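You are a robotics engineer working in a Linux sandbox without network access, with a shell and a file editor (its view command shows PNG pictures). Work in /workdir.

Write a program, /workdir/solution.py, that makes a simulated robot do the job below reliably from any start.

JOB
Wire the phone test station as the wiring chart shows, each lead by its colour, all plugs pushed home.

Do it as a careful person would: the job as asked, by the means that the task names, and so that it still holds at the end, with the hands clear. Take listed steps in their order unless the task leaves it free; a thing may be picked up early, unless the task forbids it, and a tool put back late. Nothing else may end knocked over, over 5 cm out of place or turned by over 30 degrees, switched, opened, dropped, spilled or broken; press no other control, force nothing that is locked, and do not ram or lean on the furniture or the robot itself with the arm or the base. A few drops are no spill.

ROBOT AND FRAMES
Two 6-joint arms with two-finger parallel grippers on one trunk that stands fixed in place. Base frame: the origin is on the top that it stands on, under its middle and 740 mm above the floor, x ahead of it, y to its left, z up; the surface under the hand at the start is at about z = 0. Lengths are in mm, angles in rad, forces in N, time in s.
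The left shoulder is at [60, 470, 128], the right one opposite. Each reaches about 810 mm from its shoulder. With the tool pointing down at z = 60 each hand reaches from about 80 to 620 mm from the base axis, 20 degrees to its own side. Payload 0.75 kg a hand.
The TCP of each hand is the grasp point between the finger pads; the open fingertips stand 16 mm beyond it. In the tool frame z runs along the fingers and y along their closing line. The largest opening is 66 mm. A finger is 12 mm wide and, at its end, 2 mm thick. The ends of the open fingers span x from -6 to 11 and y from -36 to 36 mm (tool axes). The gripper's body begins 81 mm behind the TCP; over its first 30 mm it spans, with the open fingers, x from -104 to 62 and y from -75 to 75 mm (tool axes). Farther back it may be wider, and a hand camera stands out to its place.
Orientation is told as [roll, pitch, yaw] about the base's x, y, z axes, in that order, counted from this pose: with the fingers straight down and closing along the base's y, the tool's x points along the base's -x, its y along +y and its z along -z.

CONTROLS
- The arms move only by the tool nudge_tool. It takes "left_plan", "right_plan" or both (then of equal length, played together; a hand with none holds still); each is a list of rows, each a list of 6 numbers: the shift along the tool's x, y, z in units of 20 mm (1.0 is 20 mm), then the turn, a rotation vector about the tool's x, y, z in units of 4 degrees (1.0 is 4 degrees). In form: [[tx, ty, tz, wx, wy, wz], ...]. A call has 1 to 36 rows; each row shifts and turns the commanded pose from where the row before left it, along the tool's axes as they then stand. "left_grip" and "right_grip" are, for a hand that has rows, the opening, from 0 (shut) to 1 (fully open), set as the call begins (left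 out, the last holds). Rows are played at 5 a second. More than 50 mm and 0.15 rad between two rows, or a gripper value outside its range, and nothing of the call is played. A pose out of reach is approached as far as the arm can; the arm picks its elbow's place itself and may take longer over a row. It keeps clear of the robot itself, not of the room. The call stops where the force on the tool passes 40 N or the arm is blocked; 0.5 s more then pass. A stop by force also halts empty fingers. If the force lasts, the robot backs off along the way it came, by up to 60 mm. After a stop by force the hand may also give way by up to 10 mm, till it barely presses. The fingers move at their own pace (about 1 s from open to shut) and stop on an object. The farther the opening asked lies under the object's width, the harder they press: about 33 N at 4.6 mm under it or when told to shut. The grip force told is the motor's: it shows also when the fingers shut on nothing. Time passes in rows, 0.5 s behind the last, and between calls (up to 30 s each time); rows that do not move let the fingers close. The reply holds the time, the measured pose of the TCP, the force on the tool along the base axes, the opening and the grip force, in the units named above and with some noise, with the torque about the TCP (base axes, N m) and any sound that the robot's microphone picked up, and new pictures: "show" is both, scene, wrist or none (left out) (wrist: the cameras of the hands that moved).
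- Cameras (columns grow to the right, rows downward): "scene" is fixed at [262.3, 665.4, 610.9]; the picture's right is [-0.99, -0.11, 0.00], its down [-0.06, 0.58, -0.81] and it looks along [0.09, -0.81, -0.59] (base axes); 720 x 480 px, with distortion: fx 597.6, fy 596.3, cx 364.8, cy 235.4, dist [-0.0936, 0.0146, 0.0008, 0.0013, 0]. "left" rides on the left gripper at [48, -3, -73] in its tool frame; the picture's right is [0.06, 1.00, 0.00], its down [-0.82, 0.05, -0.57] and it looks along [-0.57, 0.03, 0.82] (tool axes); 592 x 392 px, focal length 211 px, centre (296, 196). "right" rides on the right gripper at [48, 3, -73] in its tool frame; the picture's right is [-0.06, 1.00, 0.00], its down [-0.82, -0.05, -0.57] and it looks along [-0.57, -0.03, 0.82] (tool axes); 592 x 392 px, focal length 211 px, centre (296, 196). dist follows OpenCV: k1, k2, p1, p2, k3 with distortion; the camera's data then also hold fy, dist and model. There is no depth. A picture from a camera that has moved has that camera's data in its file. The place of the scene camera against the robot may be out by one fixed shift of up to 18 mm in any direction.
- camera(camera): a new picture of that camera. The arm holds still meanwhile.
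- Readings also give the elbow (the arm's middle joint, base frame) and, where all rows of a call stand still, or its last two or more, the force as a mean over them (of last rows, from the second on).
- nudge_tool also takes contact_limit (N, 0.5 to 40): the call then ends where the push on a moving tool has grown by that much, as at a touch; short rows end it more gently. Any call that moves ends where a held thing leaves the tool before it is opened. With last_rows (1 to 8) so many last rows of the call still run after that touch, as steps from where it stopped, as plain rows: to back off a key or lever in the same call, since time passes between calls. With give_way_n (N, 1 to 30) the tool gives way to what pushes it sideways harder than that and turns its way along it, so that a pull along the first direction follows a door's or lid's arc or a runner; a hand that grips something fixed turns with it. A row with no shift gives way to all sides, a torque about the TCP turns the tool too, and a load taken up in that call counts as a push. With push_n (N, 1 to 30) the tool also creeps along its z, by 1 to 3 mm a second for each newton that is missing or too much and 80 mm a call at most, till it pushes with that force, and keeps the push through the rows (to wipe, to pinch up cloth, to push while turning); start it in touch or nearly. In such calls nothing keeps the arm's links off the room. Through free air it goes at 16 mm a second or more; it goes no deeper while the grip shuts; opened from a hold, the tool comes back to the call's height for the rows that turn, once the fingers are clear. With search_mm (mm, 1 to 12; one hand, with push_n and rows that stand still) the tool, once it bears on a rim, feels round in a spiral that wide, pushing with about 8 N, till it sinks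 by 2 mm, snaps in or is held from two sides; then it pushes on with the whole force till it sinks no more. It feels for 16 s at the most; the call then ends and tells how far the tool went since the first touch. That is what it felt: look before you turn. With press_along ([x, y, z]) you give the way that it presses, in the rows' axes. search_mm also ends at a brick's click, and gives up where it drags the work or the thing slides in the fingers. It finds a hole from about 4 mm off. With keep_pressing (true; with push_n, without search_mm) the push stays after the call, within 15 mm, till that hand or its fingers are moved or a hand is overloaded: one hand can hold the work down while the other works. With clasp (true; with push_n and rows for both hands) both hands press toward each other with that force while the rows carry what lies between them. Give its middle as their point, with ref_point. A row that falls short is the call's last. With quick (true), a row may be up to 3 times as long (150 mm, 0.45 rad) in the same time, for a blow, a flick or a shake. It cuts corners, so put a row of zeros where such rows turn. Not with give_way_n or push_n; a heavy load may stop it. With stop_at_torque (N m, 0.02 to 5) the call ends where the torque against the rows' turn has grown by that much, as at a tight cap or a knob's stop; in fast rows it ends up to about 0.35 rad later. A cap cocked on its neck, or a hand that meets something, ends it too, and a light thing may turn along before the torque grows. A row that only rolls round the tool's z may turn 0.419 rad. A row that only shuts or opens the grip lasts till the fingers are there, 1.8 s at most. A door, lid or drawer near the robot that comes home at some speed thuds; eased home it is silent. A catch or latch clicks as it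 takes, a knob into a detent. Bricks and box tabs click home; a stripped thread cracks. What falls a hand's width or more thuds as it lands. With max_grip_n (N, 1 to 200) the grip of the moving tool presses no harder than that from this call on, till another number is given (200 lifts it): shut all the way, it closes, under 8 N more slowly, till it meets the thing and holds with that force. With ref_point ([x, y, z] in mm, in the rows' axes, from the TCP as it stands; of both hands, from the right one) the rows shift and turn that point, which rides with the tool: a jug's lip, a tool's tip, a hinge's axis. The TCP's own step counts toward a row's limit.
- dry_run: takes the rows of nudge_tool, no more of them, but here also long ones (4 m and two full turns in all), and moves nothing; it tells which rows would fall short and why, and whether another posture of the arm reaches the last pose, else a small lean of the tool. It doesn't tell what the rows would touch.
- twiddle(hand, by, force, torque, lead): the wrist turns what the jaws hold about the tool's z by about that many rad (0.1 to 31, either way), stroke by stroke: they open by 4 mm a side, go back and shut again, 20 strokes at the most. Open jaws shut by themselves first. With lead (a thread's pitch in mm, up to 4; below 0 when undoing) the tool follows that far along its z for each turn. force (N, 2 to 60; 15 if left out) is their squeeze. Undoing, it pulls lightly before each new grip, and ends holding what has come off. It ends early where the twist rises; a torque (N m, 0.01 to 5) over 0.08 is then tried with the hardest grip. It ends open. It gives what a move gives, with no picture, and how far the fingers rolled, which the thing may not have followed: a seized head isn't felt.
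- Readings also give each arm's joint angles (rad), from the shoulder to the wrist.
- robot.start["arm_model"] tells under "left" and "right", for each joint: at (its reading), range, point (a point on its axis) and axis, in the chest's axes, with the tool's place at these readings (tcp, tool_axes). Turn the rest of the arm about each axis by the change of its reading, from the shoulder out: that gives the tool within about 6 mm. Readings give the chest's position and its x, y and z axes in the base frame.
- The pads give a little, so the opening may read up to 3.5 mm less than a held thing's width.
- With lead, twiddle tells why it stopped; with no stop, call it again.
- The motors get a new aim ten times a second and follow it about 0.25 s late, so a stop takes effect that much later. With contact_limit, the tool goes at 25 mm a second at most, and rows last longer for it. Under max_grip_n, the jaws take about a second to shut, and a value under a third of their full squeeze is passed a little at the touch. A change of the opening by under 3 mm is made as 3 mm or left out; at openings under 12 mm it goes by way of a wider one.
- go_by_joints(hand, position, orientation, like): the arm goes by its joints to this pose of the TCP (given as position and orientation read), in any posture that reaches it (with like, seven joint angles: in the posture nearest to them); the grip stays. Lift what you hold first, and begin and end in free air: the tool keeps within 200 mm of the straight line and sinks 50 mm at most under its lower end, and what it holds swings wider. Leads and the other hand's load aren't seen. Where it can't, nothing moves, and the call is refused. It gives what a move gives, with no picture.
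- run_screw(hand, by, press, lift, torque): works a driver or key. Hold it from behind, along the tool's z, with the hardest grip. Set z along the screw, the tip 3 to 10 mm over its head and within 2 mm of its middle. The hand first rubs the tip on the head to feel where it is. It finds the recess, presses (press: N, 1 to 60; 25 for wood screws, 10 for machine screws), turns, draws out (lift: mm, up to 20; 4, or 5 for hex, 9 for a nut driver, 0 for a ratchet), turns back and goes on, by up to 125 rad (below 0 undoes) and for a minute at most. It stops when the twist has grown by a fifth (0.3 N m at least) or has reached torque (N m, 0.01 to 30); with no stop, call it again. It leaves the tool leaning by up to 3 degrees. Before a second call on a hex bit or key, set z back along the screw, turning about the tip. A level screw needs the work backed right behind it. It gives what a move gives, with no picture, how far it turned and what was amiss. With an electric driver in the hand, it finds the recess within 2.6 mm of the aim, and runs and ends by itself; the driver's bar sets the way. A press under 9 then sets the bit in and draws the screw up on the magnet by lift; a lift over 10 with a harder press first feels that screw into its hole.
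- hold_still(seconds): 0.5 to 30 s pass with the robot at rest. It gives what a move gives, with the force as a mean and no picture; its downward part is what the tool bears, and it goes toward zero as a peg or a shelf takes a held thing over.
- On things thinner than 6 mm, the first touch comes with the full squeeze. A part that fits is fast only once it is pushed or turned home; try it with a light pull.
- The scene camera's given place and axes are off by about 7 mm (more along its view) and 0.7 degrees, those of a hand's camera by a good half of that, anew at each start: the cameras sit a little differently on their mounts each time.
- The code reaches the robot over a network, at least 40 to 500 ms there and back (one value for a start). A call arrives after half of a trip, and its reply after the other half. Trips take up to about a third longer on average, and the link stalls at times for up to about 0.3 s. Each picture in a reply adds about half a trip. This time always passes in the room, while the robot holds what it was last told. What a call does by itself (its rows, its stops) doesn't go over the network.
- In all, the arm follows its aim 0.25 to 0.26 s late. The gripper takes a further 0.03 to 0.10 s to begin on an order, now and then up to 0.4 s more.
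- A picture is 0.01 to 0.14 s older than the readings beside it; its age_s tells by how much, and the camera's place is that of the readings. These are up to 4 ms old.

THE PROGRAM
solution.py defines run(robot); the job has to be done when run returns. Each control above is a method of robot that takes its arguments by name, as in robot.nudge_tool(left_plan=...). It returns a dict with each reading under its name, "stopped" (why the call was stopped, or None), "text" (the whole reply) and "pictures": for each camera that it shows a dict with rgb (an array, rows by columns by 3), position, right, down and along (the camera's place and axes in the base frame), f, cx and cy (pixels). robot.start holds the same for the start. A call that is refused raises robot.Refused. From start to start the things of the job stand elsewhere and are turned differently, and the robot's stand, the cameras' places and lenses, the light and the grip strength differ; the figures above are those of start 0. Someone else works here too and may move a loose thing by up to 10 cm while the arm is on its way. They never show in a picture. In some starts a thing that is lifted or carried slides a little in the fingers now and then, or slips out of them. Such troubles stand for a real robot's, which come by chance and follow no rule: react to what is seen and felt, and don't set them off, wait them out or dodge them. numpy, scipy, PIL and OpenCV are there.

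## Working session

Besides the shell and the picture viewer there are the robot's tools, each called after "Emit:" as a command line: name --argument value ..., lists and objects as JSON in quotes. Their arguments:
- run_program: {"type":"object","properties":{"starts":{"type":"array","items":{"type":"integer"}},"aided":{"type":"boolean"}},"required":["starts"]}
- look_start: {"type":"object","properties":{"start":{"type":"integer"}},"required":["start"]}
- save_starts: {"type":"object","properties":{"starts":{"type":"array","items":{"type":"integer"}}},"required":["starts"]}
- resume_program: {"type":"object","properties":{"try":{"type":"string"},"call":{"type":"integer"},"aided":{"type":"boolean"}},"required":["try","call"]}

Start 0 reads:
t: 0.0
left_position: [327.9, 130.7, 233.4]
left_orientation: [0.016, 0.01, -0.005]
left_contact_force: [-0.6, 0.2, -0.6]
left_moment: [0.01, -0.03, -0.04]
left_gripper_width: 66.1
left_grip_force: 0.1
left_joint angles: [0.902, 0.272, 0.0, 1.192, 0.0, 1.698, 0.897]
left_elbow: [145.2, 362.0, 400.9]
right_position: [326.3, -132.9, 232.8]
right_orientation: [-0.017, 0.014, 0.009]
right_contact_force: [0.7, 0.0, -0.5]
right_moment: [-0.02, -0.01, 0.01]
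right_gripper_width: 66.1
right_grip_force: 0.2
right_joint angles: [0.902, 0.264, 0.0, 1.206, 0.0, 1.695, 0.894]
right_elbow: [143.9, -364.1, 402.0]
chest position: [-0.0, 0.2, 128.0]
chest axes: [[1.0, 0.0, 0.0], [0.0, 1.0, 0.0], [0.0, 0.0, 1.0]]
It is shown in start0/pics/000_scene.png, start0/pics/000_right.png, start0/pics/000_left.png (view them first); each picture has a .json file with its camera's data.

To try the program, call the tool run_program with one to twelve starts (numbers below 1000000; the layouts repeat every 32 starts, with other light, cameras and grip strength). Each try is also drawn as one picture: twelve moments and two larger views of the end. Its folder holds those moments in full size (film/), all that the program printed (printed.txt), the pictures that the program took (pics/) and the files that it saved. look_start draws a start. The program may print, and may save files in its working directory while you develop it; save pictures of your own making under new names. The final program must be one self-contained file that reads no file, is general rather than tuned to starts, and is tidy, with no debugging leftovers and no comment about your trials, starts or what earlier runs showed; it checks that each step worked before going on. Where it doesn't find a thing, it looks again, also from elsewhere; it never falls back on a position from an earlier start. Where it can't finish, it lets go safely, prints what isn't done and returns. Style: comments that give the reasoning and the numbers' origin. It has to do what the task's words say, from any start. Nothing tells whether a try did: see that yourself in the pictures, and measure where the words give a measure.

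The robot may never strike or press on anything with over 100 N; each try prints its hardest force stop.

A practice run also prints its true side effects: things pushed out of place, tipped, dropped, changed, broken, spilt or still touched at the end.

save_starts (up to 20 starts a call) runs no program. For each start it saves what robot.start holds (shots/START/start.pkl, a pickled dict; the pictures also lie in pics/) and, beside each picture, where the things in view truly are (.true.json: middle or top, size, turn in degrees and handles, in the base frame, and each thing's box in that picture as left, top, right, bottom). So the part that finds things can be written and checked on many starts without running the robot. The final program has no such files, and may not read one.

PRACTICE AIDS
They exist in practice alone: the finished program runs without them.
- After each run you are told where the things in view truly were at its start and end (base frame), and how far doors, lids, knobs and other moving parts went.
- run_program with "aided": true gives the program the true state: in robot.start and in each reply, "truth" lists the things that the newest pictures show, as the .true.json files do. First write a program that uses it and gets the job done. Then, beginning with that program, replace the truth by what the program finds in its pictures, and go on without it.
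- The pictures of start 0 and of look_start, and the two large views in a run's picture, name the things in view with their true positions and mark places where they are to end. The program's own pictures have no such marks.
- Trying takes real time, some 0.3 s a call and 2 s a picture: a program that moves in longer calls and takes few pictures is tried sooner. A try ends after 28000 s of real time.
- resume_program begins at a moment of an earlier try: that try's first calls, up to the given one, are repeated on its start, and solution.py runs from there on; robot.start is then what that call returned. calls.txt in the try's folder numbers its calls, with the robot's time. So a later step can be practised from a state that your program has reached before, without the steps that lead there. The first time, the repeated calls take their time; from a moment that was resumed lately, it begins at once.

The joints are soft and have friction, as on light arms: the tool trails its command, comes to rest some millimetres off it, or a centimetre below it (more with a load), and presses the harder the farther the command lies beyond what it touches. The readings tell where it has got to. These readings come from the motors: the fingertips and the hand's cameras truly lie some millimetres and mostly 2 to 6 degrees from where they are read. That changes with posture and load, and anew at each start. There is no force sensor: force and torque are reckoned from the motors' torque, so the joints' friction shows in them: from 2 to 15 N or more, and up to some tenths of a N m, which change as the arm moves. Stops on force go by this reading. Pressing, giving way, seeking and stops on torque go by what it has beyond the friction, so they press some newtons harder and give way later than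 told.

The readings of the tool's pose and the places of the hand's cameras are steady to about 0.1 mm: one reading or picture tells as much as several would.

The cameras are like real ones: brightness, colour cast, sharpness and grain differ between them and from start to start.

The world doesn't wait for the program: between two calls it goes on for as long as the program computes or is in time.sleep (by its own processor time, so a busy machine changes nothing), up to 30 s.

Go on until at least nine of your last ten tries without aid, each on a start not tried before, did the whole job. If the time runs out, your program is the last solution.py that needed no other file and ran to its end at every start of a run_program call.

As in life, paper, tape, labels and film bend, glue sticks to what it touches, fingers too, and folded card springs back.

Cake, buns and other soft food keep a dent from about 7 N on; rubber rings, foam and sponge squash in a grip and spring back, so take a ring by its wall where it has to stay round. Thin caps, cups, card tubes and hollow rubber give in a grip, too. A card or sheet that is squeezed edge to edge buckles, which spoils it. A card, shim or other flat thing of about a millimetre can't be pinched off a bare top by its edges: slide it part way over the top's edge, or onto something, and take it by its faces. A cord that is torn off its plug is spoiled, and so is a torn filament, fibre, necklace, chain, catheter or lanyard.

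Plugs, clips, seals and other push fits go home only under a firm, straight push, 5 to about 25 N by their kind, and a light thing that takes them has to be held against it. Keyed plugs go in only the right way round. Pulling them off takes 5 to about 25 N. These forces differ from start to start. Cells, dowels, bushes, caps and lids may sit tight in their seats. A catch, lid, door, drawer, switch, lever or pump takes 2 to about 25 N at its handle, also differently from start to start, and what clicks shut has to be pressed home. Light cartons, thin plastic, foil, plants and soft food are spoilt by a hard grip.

```bash
cd /workdir; ls -laR . | head -50; cat start0/pics/*.json; nproc; free -g; python3 -V; pip list 2>/dev/null
```

```text
.:
total 16
drwxr-xr-x  4 agent agent 4096 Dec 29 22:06 .
drwxr-xr-x 22 root  root  4096 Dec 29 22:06 ..
drwxr-xr-x  2 agent agent 4096 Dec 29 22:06 pics
drwxr-xr-x  3 agent agent 4096 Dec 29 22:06 start0

./pics:
total 8
drwxr-xr-x 2 agent agent 4096 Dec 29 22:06 .
drwxr-xr-x 4 agent agent 4096 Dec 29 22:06 ..

./start0:
total 12
drwxr-xr-x 3 agent agent 4096 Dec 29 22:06 .
drwxr-xr-x 4 agent agent 4096 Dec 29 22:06 ..
drwxr-xr-x 2 agent agent 4096 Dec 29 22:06 pics

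./start0/pics:
total 1104
drwxr-xr-x 2 agent agent   4096 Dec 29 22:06 .
drwxr-xr-x 3 agent agent   4096 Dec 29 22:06 ..
-rw-r--r-- 1 agent agent    195 Jan  1  1970 000_left.json
-rw-r--r-- 1 agent agent 317415 Jan  1  1970 000_left.png
-rw-r--r-- 1 agent agent    198 Jan  1  1970 000_right.json
-rw-r--r-- 1 agent agent 328442 Jan  1  1970 000_right.png
-rw-r--r-- 1 agent agent    274 Jan  1  1970 000_scene.json
-rw-r--r-- 1 agent agent 457350 Jan  1  1970 000_scene.png
{"position": [280.6, 127.4, 307.5], "right": [-0.0546, 0.9984, 0.0165], "down": [0.8227, 0.0356, 0.5673], "along": [0.5658, 0.0445, -0.8234], "f": 210.8, "cx": 296.0, "cy": 196.0, "age_s": 0.042}{"position": [279.4, -128.3, 305.9], "right": [0.0518, 0.9985, -0.0186], "down": [0.8248, -0.0323, 0.5645], "along": [0.5631, -0.0445, -0.8252], "f": 210.8, "cx": 296.0, "cy": 196.0, "age_s": 0.041}{"position": [262.3, 665.4, 610.9], "right": [-0.9944, -0.1054, 0.0], "down": [-0.0619, 0.5836, -0.8097], "along": [0.0853, -0.8052, -0.5869], "f": 597.6, "cx": 364.8, "cy": 235.4, "fy": 596.3, "dist": [-0.0936, 0.0146, 0.0008, 0.0013, 0], "model": "radial", "age_s": 0.047}2
               total        used        free      shared  buff/cache   available
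Mem:               3           0           3           0           0           3
Swap:              0           0           0
Python 3.13.15
```

View /workdir/start0/pics/000_scene.png

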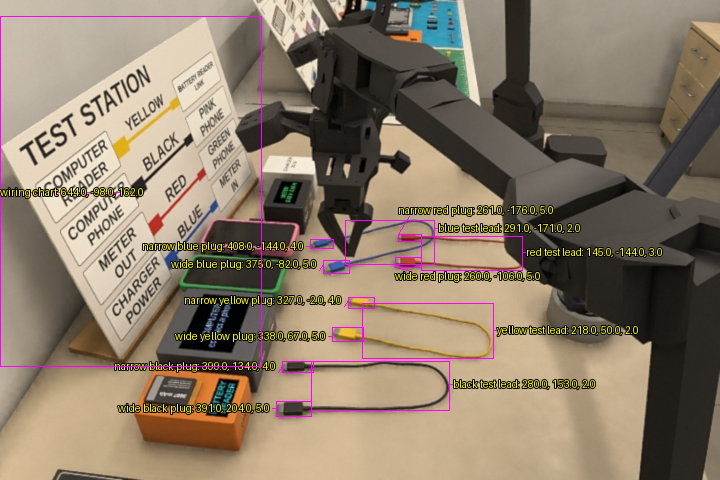

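View /workdir/start0/pics/000_left.png

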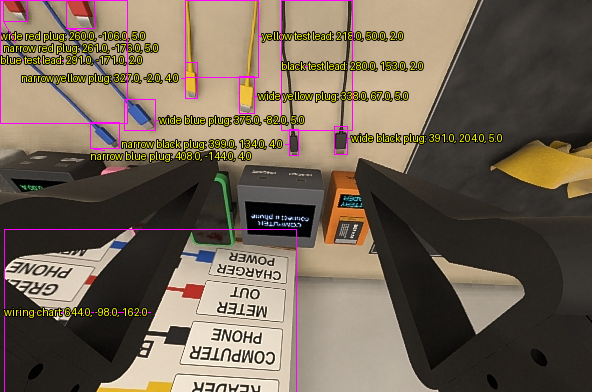

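View /workdir/start0/pics/000_right.png

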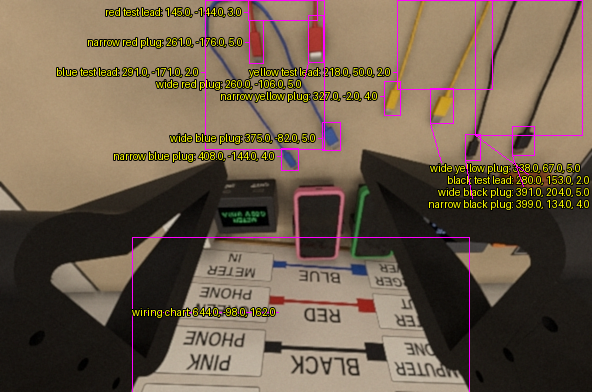

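Emit:
save_starts --starts '[0,1,2,3,4,5,6,7,8,9,10,11,12,13,14,15,16,17,18,19]'

```text
shots/0: start.pkl, pics/000_scene.true.json, pics/000_right.true.json, pics/000_left.true.json
shots/1: start.pkl, pics/000_scene.true.json, pics/000_right.true.json, pics/000_left.true.json
shots/2: start.pkl, pics/000_scene.true.json, pics/000_right.true.json, pics/000_left.true.json
shots/3: start.pkl, pics/000_scene.true.json, pics/000_right.true.json, pics/000_left.true.json
shots/4: start.pkl, pics/000_scene.true.json, pics/000_right.true.json, pics/000_left.true.json
shots/5: start.pkl, pics/000_scene.true.json, pics/000_right.true.json, pics/000_left.true.json
shots/6: start.pkl, pics/000_scene.true.json, pics/000_right.true.json, pics/000_left.true.json
shots/7: start.pkl, pics/000_scene.true.json, pics/000_right.true.json, pics/000_left.true.json
shots/8: start.pkl, pics/000_scene.true.json, pics/000_right.true.json, pics/000_left.true.json
shots/9: start.pkl, pics/000_scene.true.json, pics/000_right.true.json, pics/000_left.true.json
shots/10: start.pkl, pics/000_scene.true.json, pics/000_right.true.json, pics/000_left.true.json
shots/11: start.pkl, pics/000_scene.true.json, pics/000_right.true.json, pics/000_left.true.json
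shots/12: start.pkl, pics/000_scene.true.json, pics/000_right.true.json, pics/000_left.true.json
shots/13: start.pkl, pics/000_scene.true.json, pics/000_right.true.json, pics/000_left.true.json
shots/14: start.pkl, pics/000_scene.true.json, pics/000_right.true.json, pics/000_left.true.json
shots/15: start.pkl, pics/000_scene.true.json, pics/000_right.true.json, pics/000_left.true.json
shots/16: start.pkl, pics/000_scene.true.json, pics/000_right.true.json, pics/000_left.true.json
shots/17: start.pkl, pics/000_scene.true.json, pics/000_right.true.json, pics/000_left.true.json
shots/18: start.pkl, pics/000_scene.true.json, pics/000_right.true.json, pics/000_left.true.json
shots/19: start.pkl, pics/000_scene.true.json, pics/000_right.true.json, pics/000_left.true.json
```

Emit:
look_start --start 1

```text
t: 0.0
left_position: [321.6, 268.6, 284.3]
left_orientation: [0.012, 0.014, -0.002]
left_contact_force: [0.5, -0.4, -1.2]
left_moment: [-0.04, 0.01, 0.0]
left_gripper_width: 65.9
left_grip_force: 0.0
left_joint angles: [0.656, -0.068, 0.0, 1.463, 0.0, 1.766, 0.654]
left_elbow: [90.8, 446.1, 431.0]
right_position: [343.7, -73.1, 231.7]
right_orientation: [-0.019, 0.014, 0.01]
right_contact_force: [-0.2, 0.1, -0.4]
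right_moment: [0.05, 0.0, -0.02]
right_gripper_width: 65.9
right_grip_force: 0.0
right_joint angles: [0.949, 0.525, 0.0, 0.798, 0.002, 1.843, 0.941]
right_elbow: [178.1, -306.1, 357.9]
chest position: [-0.1, -0.3, 127.8]
chest axes: [[1.0, 0.0004, 0.0], [-0.0004, 1.0, 0.0], [0.0, 0.0, 1.0]]
pictures: runs/002_start1/pics/000_scene.png, runs/002_start1/pics/000_right.png, runs/002_start1/pics/000_left.png
```

Emit:
save_starts --starts '[20,21,22,23,24,25,26,27,28,29,30,31,32,33,34,35,64,65,66,67]'

```text
shots/20: start.pkl, pics/000_scene.true.json, pics/000_right.true.json, pics/000_left.true.json
shots/21: start.pkl, pics/000_scene.true.json, pics/000_right.true.json, pics/000_left.true.json
shots/22: start.pkl, pics/000_scene.true.json, pics/000_right.true.json, pics/000_left.true.json
shots/23: start.pkl, pics/000_scene.true.json, pics/000_right.true.json, pics/000_left.true.json
shots/24: start.pkl, pics/000_scene.true.json, pics/000_right.true.json, pics/000_left.true.json
shots/25: start.pkl, pics/000_scene.true.json, pics/000_right.true.json, pics/000_left.true.json
shots/26: start.pkl, pics/000_scene.true.json, pics/000_right.true.json, pics/000_left.true.json
shots/27: start.pkl, pics/000_scene.true.json, pics/000_right.true.json, pics/000_left.true.json
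shots/28: start.pkl, pics/000_scene.true.json, pics/000_right.true.json, pics/000_left.true.json
shots/29: start.pkl, pics/000_scene.true.json, pics/000_right.true.json, pics/000_left.true.json
shots/30: start.pkl, pics/000_scene.true.json, pics/000_right.true.json, pics/000_left.true.json
shots/31: start.pkl, pics/000_scene.true.json, pics/000_right.true.json, pics/000_left.true.json
shots/32: start.pkl, pics/000_scene.true.json, pics/000_right.true.json, pics/000_left.true.json
shots/33: start.pkl, pics/000_scene.true.json, pics/000_right.true.json, pics/000_left.true.json
shots/34: start.pkl, pics/000_scene.true.json, pics/000_right.true.json, pics/000_left.true.json
shots/35: start.pkl, pics/000_scene.true.json, pics/000_right.true.json, pics/000_left.true.json
shots/64: start.pkl, pics/000_scene.true.json, pics/000_right.true.json, pics/000_left.true.json
shots/65: start.pkl, pics/000_scene.true.json, pics/000_right.true.json, pics/000_left.true.json
shots/66: start.pkl, pics/000_scene.true.json, pics/000_right.true.json, pics/000_left.true.json
shots/67: start.pkl, pics/000_scene.true.json, pics/000_right.true.json, pics/000_left.true.json
```

View /workdir/view/scenes0.png

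```text
The path /workdir/view/scenes0.png does not exist. Please provide a valid path.
```

```bash
cd /workdir; sed -i "s/load(s)\['scene'\]/load(s)['pictures']['scene']/" mont.py; python3 mont.py
```

```text
(no output)
```

View /workdir/view/scenes0.png

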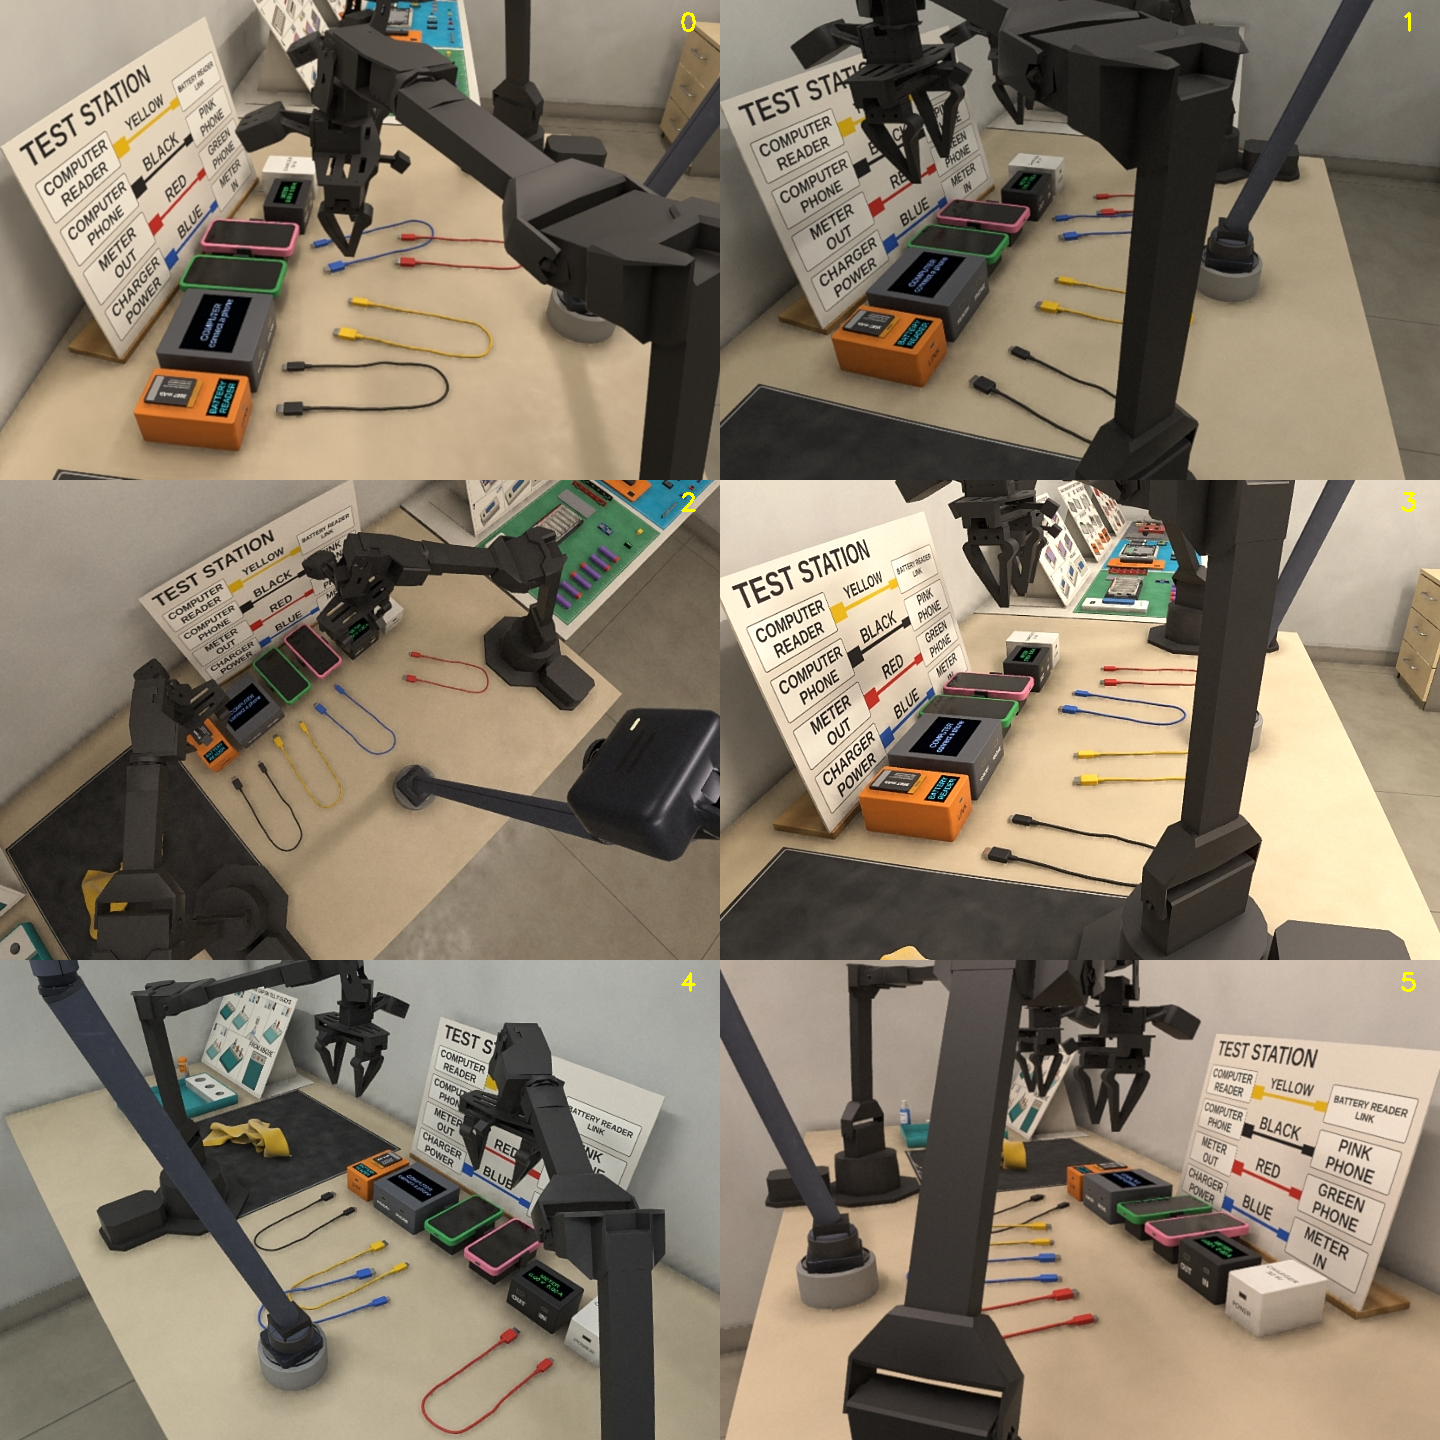

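View /workdir/view/scenes1.png

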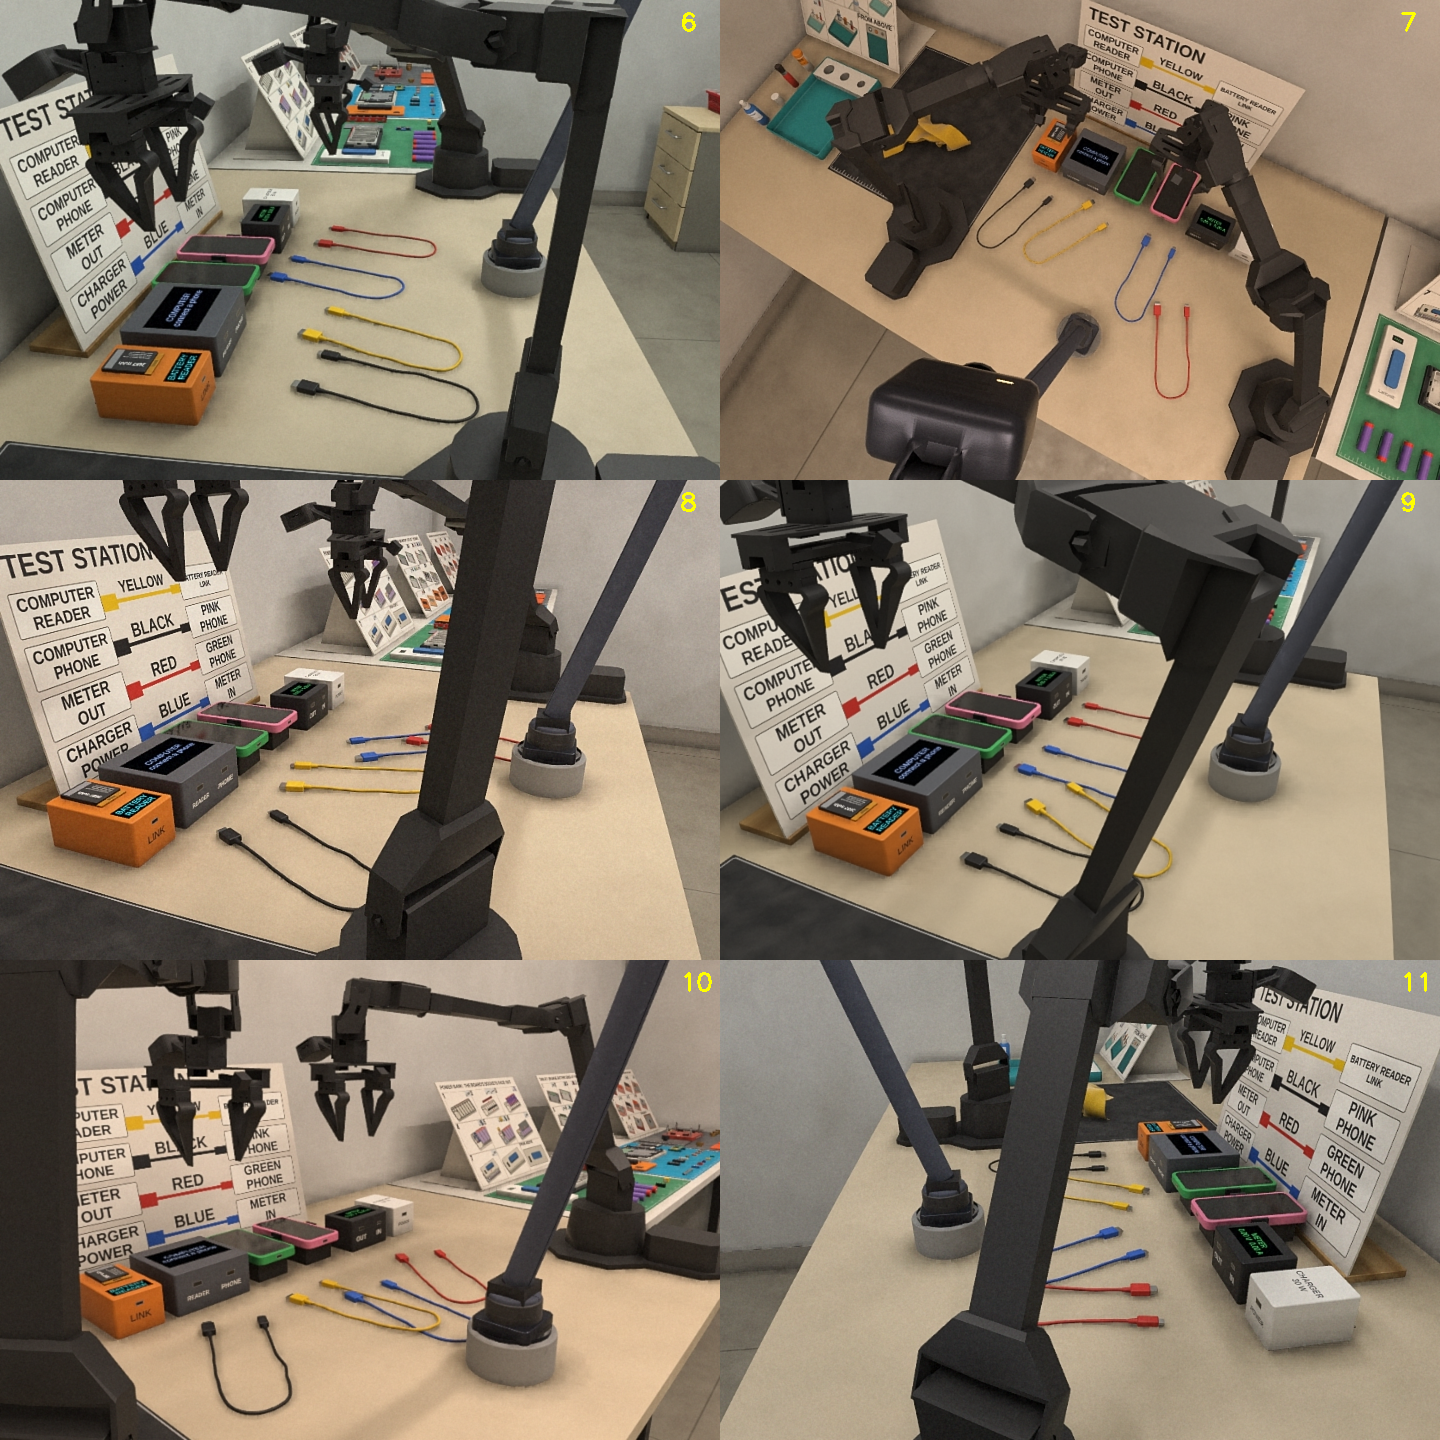

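View /workdir/view/scenes2.png

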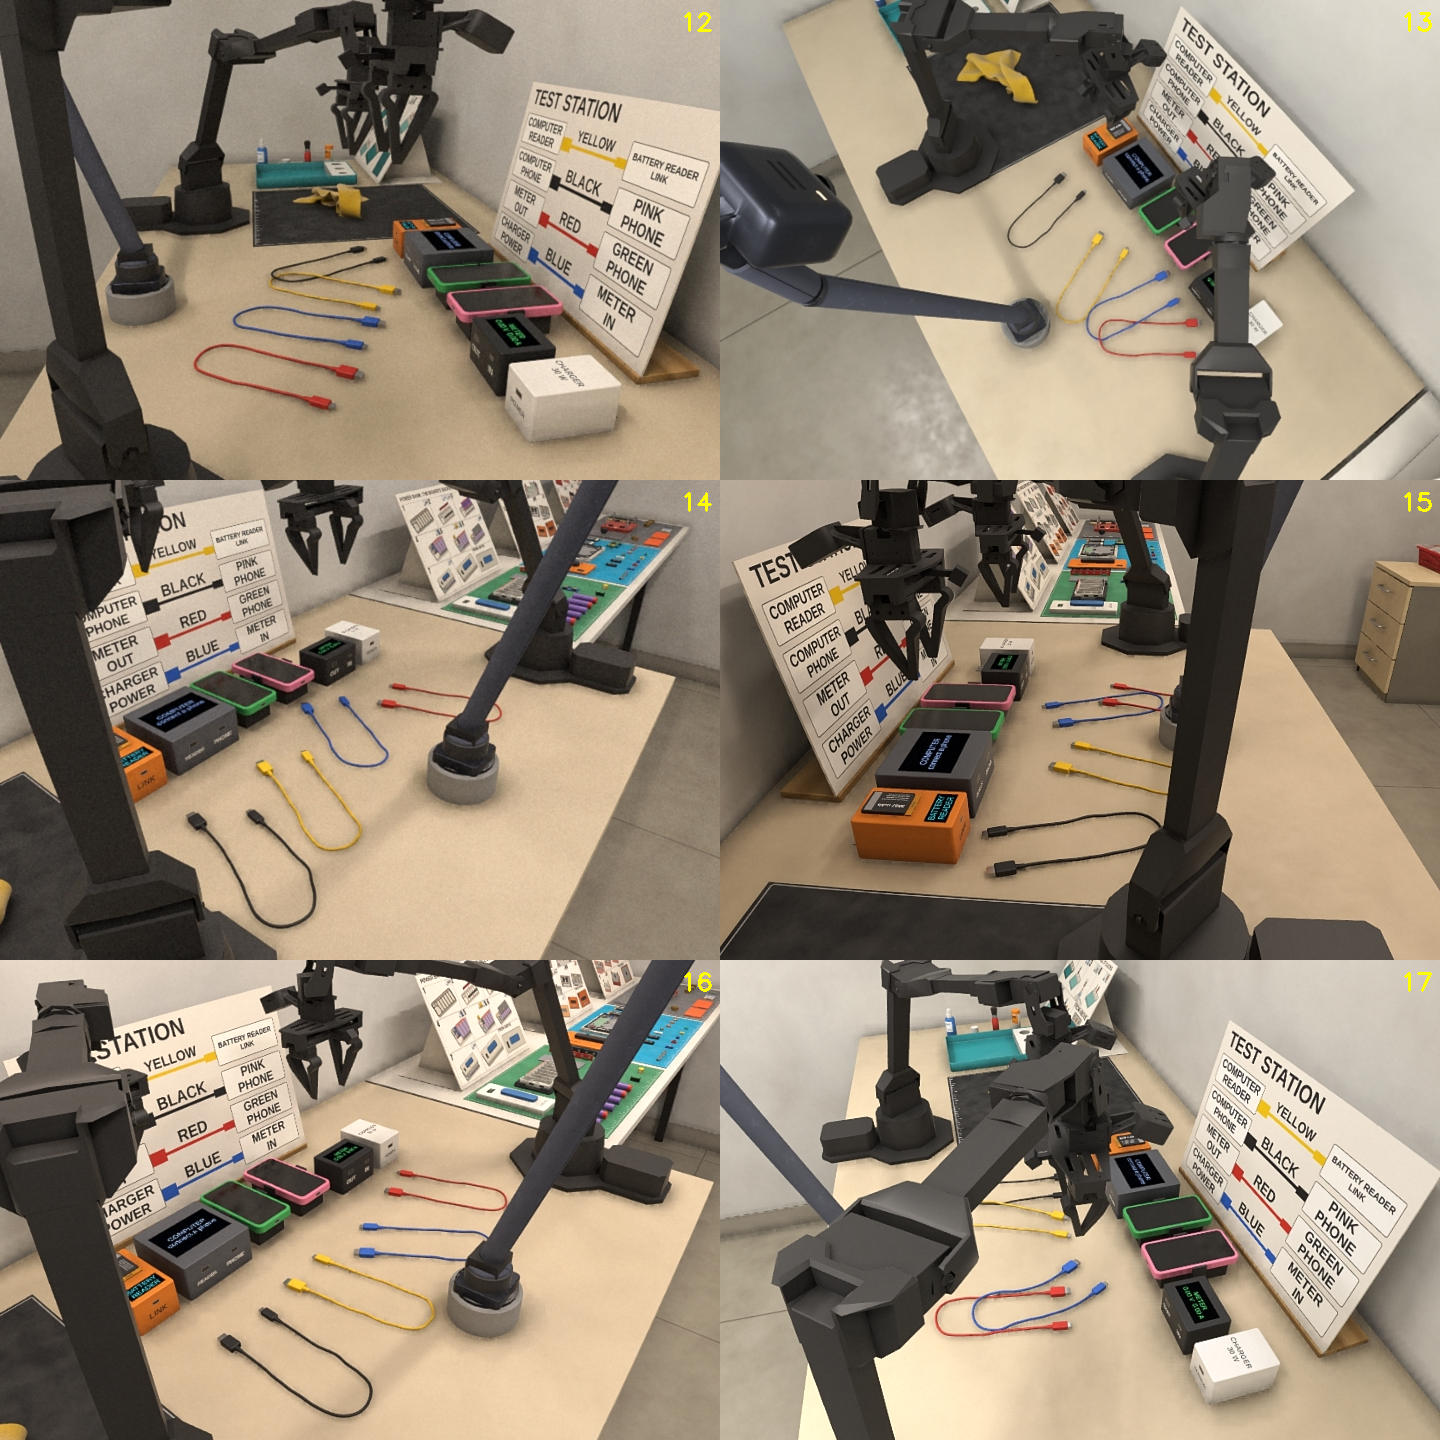

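```bash
cd /workdir; cat > tr.py <<'E'
import json,pickle,numpy as np
for s in list(range(36))+[64,65]:
    T={}
    for c in ['scene','left','right']:
        for t in json.load(open(f'shots/{s}/pics/000_{c}.true.json'))['things']: T[t['name']]=t
    d=pickle.load(open(f'shots/{s}/start.pkl','rb'))
    o=f"{s:2d} ch {T['wiring chart']['centre'][:2]} {T['wiring chart']['yaw']} "
    for col in ['black','yellow','blue','red']:
        for w in ['wide','narrow']:
            t=T.get(f'{w} {col} plug')
            o+= f"{col[:3]}{w[0]}({t['centre'][0]:.0f},{t['centre'][1]:.0f},{t['centre'][2]:.0f},{t['yaw']+90:.0f},{t['tilt']}) " if t else 'none '
    print(o, set(T)-{f'{w} {c} plug' for w in ['wide','narrow'] for c in ['black','yellow','blue','red']}-{f'{c} test lead' for c in ['black','yellow','blue','red']}-{'wiring chart'} or '', d['arm_model']['left']['point'][1],d['chest position'][2])
E
python3 tr.py
```

```text
 0 ch [644.0, -98.0] -98.0 blaw(391,204,5,8,90) blan(399,134,4,8,90) yelw(338,67,5,-9,90) yeln(327,-2,4,-9,90) bluw(375,-82,5,30,90) blun(408,-144,4,30,90) redw(260,-106,5,2,90) redn(261,-176,5,2,88)   [60.0, 470.0, 0.0] 128.0
 1 ch [542.0, 12.0] -95.0 blaw(270,299,5,-18,90) blan(247,233,4,-18,90) yelw(241,129,5,-3,90) yeln(236,60,4,-3,90) bluw(268,-75,5,29,90) blun(301,-138,4,29,90) redw(225,-178,5,21,90) redn(249,-244,4,21,90)  {'yellow cloth'} [60.0, 470.0, 0.0] 127.8
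 2 ch [540.0, -53.0] -96.0 blaw(288,299,5,-8,90) blan(277,230,4,-8,90) yelw(302,162,5,-10,90) yeln(288,93,4,-10,90) bluw(297,31,5,6,90) blun(303,-39,4,6,90) redw(203,-192,5,35,90) redn(243,-250,4,35,90)  {'yellow cloth'} [60.0, 470.0, 0.0] 127.9
 3 ch [533.0, 94.0] -91.0 blaw(279,335,5,-7,90) blan(269,265,4,-7,90) yelw(202,161,5,14,90) yeln(217,92,4,14,90) bluw(271,-52,5,-7,90) blun(261,-121,4,-7,90) redw(216,-181,5,9,90) redn(226,-250,4,9,90)   [60.0, 470.0, 0.0] 128.0
 4 ch [575.0, 80.0] -92.0 blaw(287,316,5,4,90) blan(290,246,4,4,90) yelw(266,124,5,-5,90) yeln(258,55,4,-5,90) bluw(199,82,5,-18,90) blun(177,14,4,-15,90) redw(285,-171,5,-2,90) redn(282,-241,4,-2,90)   [60.0, 470.0, 0.0] 128.1
 5 ch [646.0, -65.0] -94.0 blaw(369,292,5,31,90) blan(401,230,4,31,90) yelw(323,136,5,-20,88) yeln(305,67,4,-18,90) bluw(291,3,5,-17,90) blun(270,-64,4,-17,90) redw(272,-118,5,0,90) redn(271,-188,4,0,90)   [60.0, 470.0, 0.0] 127.8
 6 ch [611.0, 11.0] -93.0 blaw(280,294,5,-15,90) blan(261,227,4,-15,90) yelw(294,184,5,-20,90) yeln(268,119,4,-20,90) bluw(376,24,5,-16,90) blun(355,-43,4,-16,90) redw(320,-111,5,-11,90) redn(305,-179,4,-11,90)  {'yellow cloth'} [60.0, 470.0, 0.0] 128.1
 7 ch [576.0, 58.0] -91.0 blaw(283,299,5,-17,90) blan(262,232,4,-17,90) yelw(298,135,5,-30,90) yeln(262,76,4,-30,90) bluw(281,-39,5,0,90) blun(280,-109,4,0,90) redw(137,-135,5,24,90) redn(165,-200,4,24,90)  {'yellow cloth'} [60.0, 470.0, 0.0] 127.9
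 8 ch [591.0, 62.0] -90.0 blaw(332,283,5,-26,90) blan(301,221,4,-26,90) yelw(318,139,5,16,90) yeln(336,71,4,16,90) bluw(257,9,5,37,90) blun(295,-50,4,37,90) redw(208,-78,5,-8,88) redn(189,-151,5,-7,88)   [60.0, 470.0, 0.0] 128.2
 9 ch [550.0, 128.0] -88.0 blaw(263,306,5,-5,90) blan(255,237,4,-5,90) yelw(247,178,5,-25,90) yeln(216,116,4,-25,90) bluw(303,98,5,-7,90) blun(293,29,4,-7,90) redw(299,-75,5,-2,90) redn(296,-144,4,-2,90)  {'yellow cloth'} [60.0, 470.0, 0.0] 128.0
10 ch [625.0, 16.0] -93.0 blaw(327,179,5,-30,90) blan(292,119,4,-30,90) yelw(309,38,5,6,90) yeln(316,-32,4,6,90) bluw(257,-19,5,-8,90) blun(246,-89,4,-8,90) redw(304,-193,5,-31,90) redn(266,-253,4,-31,90)   [60.0, 470.0, 0.0] 127.9
11 ch [534.0, 56.0] -90.0 blaw(254,295,5,-4,90) blan(247,225,4,-4,90) yelw(297,125,5,-33,90) yeln(258,67,4,-34,90) bluw(224,-19,5,21,90) blun(248,-84,4,19,90) redw(236,-167,5,-9,90) redn(229,-229,4,-12,90)   [60.0, 470.0, 0.0] 127.9
12 ch [667.0, -74.0] -91.0 blaw(368,205,5,25,90) blan(398,142,4,25,90) yelw(385,6,5,-36,90) yeln(342,-50,4,-35,90) bluw(335,-103,5,-29,90) blun(300,-164,4,-29,90) redw(281,-231,5,-34,90) redn(240,-289,4,-34,90)   [60.0, 470.0, 0.0] 128.1
13 ch [550.0, 73.0] -92.0 blaw(245,271,5,16,90) blan(263,203,4,16,90) yelw(236,86,5,26,90) yeln(266,23,4,26,90) bluw(308,-65,5,-7,90) blun(293,-128,4,-5,88) redw(301,-187,5,-31,90) redn(256,-238,4,-35,90)  {'yellow cloth'} [60.0, 470.0, 0.0] 128.1
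14 ch [575.0, 6.0] -89.0 blaw(239,284,5,-11,90) blan(183,231,4,-11,90) yelw(250,145,5,-20,90) yeln(218,85,4,-27,90) bluw(315,-28,5,-30,90) blun(278,-87,4,-30,90) redw(208,-127,5,18,90) redn(228,-194,4,18,90)   [60.0, 470.0, 0.0] 128.2
15 ch [516.0, -37.0] -92.0 blaw(235,325,5,19,90) blan(256,259,4,19,90) yelw(192,107,5,-19,90) yeln(168,41,4,-19,90) bluw(203,-35,5,19,90) blun(232,-100,4,23,90) redw(131,-118,5,-16,88) redn(114,-190,4,-16,90)  {'yellow cloth'} [60.0, 470.0, 0.0] 128.0
16 ch [572.0, 30.0] -92.0 blaw(234,255,5,-2,90) blan(230,185,4,-2,90) yelw(241,117,5,7,90) yeln(249,48,4,7,90) bluw(205,-6,5,32,90) blun(241,-66,4,32,90) redw(269,-178,5,18,90) redn(290,-245,4,18,90)  {'yellow cloth'} [60.0, 470.0, 0.0] 128.0
17 ch [670.0, -73.0] -88.0 blaw(368,218,5,-4,90) blan(351,159,4,-6,90) yelw(336,96,5,-35,90) yeln(329,44,4,-29,90) bluw(324,-43,5,30,90) blun(358,-105,4,30,90) redw(292,-93,5,-10,90) redn(279,-161,4,-10,90)   [60.0, 470.0, 0.0] 128.0
18 ch [666.0, -16.0] -92.0 blaw(373,237,5,-16,90) blan(353,170,4,-16,90) yelw(415,92,5,-27,90) yeln(382,30,4,-26,90) bluw(277,101,5,6,89) blun(282,28,4,5,90) redw(322,-127,5,-1,90) redn(319,-197,4,-1,90)  {'yellow cloth'} [60.0, 470.0, 0.0] 128.0
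19 ch [594.0, 91.0] -95.0 blaw(311,304,5,-14,90) blan(293,236,4,-14,90) yelw(299,121,5,-28,90) yeln(265,60,4,-28,90) bluw(256,14,5,-23,90) blun(227,-50,4,-23,90) redw(246,-115,5,-12,90) redn(230,-183,4,-12,90)   [60.0, 470.0, 0.0] 128.0
20 ch [662.0, 83.0] -88.0 blaw(342,248,5,-36,90) blan(299,192,4,-36,90) yelw(343,103,5,-9,90) yeln(292,29,4,-5,90) bluw(268,72,5,2,90) blun(273,1,4,5,90) redw(313,-108,5,-7,90) redn(303,-177,4,-7,90)  {'yellow cloth'} [60.0, 470.0, 0.0] 128.1
21 ch [646.0, -21.0] -95.0 blaw(374,237,5,-35,90) blan(333,181,4,-35,90) yelw(396,130,5,-16,90) yeln(375,63,4,-16,90) bluw(295,90,5,-4,90) blun(288,20,4,-4,90) redw(282,-50,5,26,90) redn(311,-113,4,26,90)   [60.0, 470.0, 0.0] 127.9
22 ch [527.0, 144.0] -92.0 blaw(189,328,5,34,90) blan(226,269,4,34,90) yelw(243,178,5,16,90) yeln(261,111,4,16,90) bluw(108,129,5,-18,90) blun(86,62,4,-18,90) redw(193,-132,5,-2,90) redn(189,-202,4,-2,90)  {'power bank shell'} [60.0, 470.0, 0.0] 128.1
23 ch [515.0, 5.0] -95.0 blaw(229,202,5,-12,90) blan(213,134,4,-12,90) yelw(184,77,5,-28,90) yeln(148,16,5,-28,88) bluw(278,10,5,-17,90) blun(256,-57,4,-17,90) redw(164,-177,5,31,90) redn(199,-237,4,31,90)   [60.0, 470.0, 0.0] 128.0
24 ch [659.0, 72.0] -92.0 blaw(360,269,5,-35,90) blan(317,214,4,-35,90) yelw(330,130,5,33,90) yeln(368,71,4,33,90) bluw(363,-6,5,30,90) blun(397,-67,4,30,90) redw(286,-143,5,31,90) redn(321,-204,4,31,90)   [60.0, 470.0, 0.0] 127.8
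25 ch [551.0, -91.0] -95.0 blaw(255,250,5,31,90) blan(289,189,4,31,90) yelw(231,87,5,28,90) yeln(263,25,4,28,90) bluw(268,-74,5,18,90) blun(289,-141,4,18,90) redw(178,-100,5,-16,90) redn(157,-167,4,-16,90)   [60.0, 470.0, 0.0] 128.0
26 ch [609.0, -51.0] -87.0 blaw(335,225,5,-31,90) blan(298,165,4,-31,90) yelw(333,58,5,37,90) yeln(374,1,4,37,90) bluw(295,-62,5,-19,90) blun(271,-128,4,-19,90) redw(327,-202,5,-3,90) redn(322,-272,4,-3,90)   [60.0, 470.0, 0.0] 128.1
27 ch [551.0, 85.0] -90.0 blaw(265,225,5,0,90) blan(264,155,4,0,90) yelw(242,97,5,11,90) yeln(254,28,4,11,90) bluw(215,-38,5,36,90) blun(253,-97,4,36,90) redw(222,-208,5,-6,90) redn(239,-258,4,-3,90)  {'yellow cloth'} [60.0, 470.0, 0.0] 128.0
28 ch [614.0, 31.0] -90.0 blaw(310,228,5,-18,90) blan(287,162,4,-18,90) yelw(314,58,5,8,90) yeln(322,-11,4,8,90) bluw(212,-21,5,14,90) blun(228,-89,4,14,90) redw(262,-185,5,31,90) redn(298,-246,4,31,90)   [60.0, 470.0, 0.0] 127.9
29 ch [535.0, -21.0] -93.0 blaw(236,224,5,13,90) blan(252,156,4,11,90) yelw(235,114,5,-4,90) yeln(232,44,4,-1,90) bluw(256,-15,5,5,90) blun(262,-85,4,5,90) redw(201,-60,5,19,90) redn(219,-128,4,17,90)  {'yellow cloth'} [60.0, 470.0, 0.0] 128.0
30 ch [619.0, -10.0] -92.0 blaw(304,241,5,-31,90) blan(268,181,4,-31,90) yelw(305,110,5,-17,90) yeln(284,43,4,-17,90) bluw(288,-24,5,20,90) blun(311,-90,4,20,90) redw(232,-94,5,17,90) redn(251,-161,4,17,90)   [60.0, 470.0, 0.0] 127.9
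31 ch [605.0, 54.0] -87.0 blaw(287,195,5,4,90) blan(291,125,4,4,90) yelw(294,67,5,-10,90) yeln(281,-2,4,-10,90) bluw(270,-46,5,26,90) blun(300,-109,4,26,90) redw(203,-99,5,-1,88) redn(202,-169,4,-1,90)   [60.0, 470.0, 0.0] 128.2
32 ch [644.0, -98.0] -98.0 blaw(391,204,5,8,90) blan(399,134,4,8,90) yelw(338,67,5,-9,90) yeln(327,-2,4,-9,90) bluw(375,-82,5,30,90) blun(408,-144,4,30,90) redw(260,-106,5,2,90) redn(261,-176,5,2,88)   [60.0, 470.0, 0.0] 127.8
33 ch [542.0, 12.0] -95.0 blaw(270,299,5,-18,90) blan(247,233,4,-18,90) yelw(241,129,5,-3,90) yeln(236,59,4,-3,90) bluw(268,-76,5,29,90) blun(301,-138,4,29,90) redw(225,-178,5,21,90) redn(249,-244,4,21,90)  {'yellow cloth'} [60.0, 470.0, 0.0] 127.7
34 ch [540.0, -53.0] -96.0 blaw(288,299,5,-8,90) blan(277,230,4,-8,90) yelw(302,162,5,-10,90) yeln(288,93,4,-10,90) bluw(297,31,5,6,90) blun(303,-39,4,6,90) redw(203,-192,5,35,90) redn(243,-250,4,35,90)  {'yellow cloth'} [60.0, 470.0, 0.0] 128.1
35 ch [533.0, 94.0] -91.0 blaw(279,335,5,-7,90) blan(269,266,4,-7,90) yelw(202,161,5,14,90) yeln(217,92,4,14,90) bluw(271,-51,5,-7,90) blun(261,-121,4,-7,90) redw(216,-181,5,9,90) redn(226,-250,4,9,90)   [60.0, 470.0, 0.0] 128.0
64 ch [644.0, -98.0] -98.0 blaw(391,204,5,8,90) blan(399,134,4,8,90) yelw(338,68,5,-9,90) yeln(327,-1,4,-9,90) bluw(375,-82,5,30,90) blun(409,-143,4,30,90) redw(260,-106,5,2,90) redn(261,-175,5,2,88)   [60.0, 470.0, 0.0] 128.1
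65 ch [542.0, 12.0] -95.0 blaw(270,299,5,-18,90) blan(247,233,4,-18,90) yelw(241,129,5,-3,90) yeln(236,59,4,-3,90) bluw(268,-76,5,29,90) blun(301,-138,4,29,90) redw(225,-178,5,21,90) redn(249,-244,4,21,90)   [60.0, 470.0, 0.0] 128.1
```

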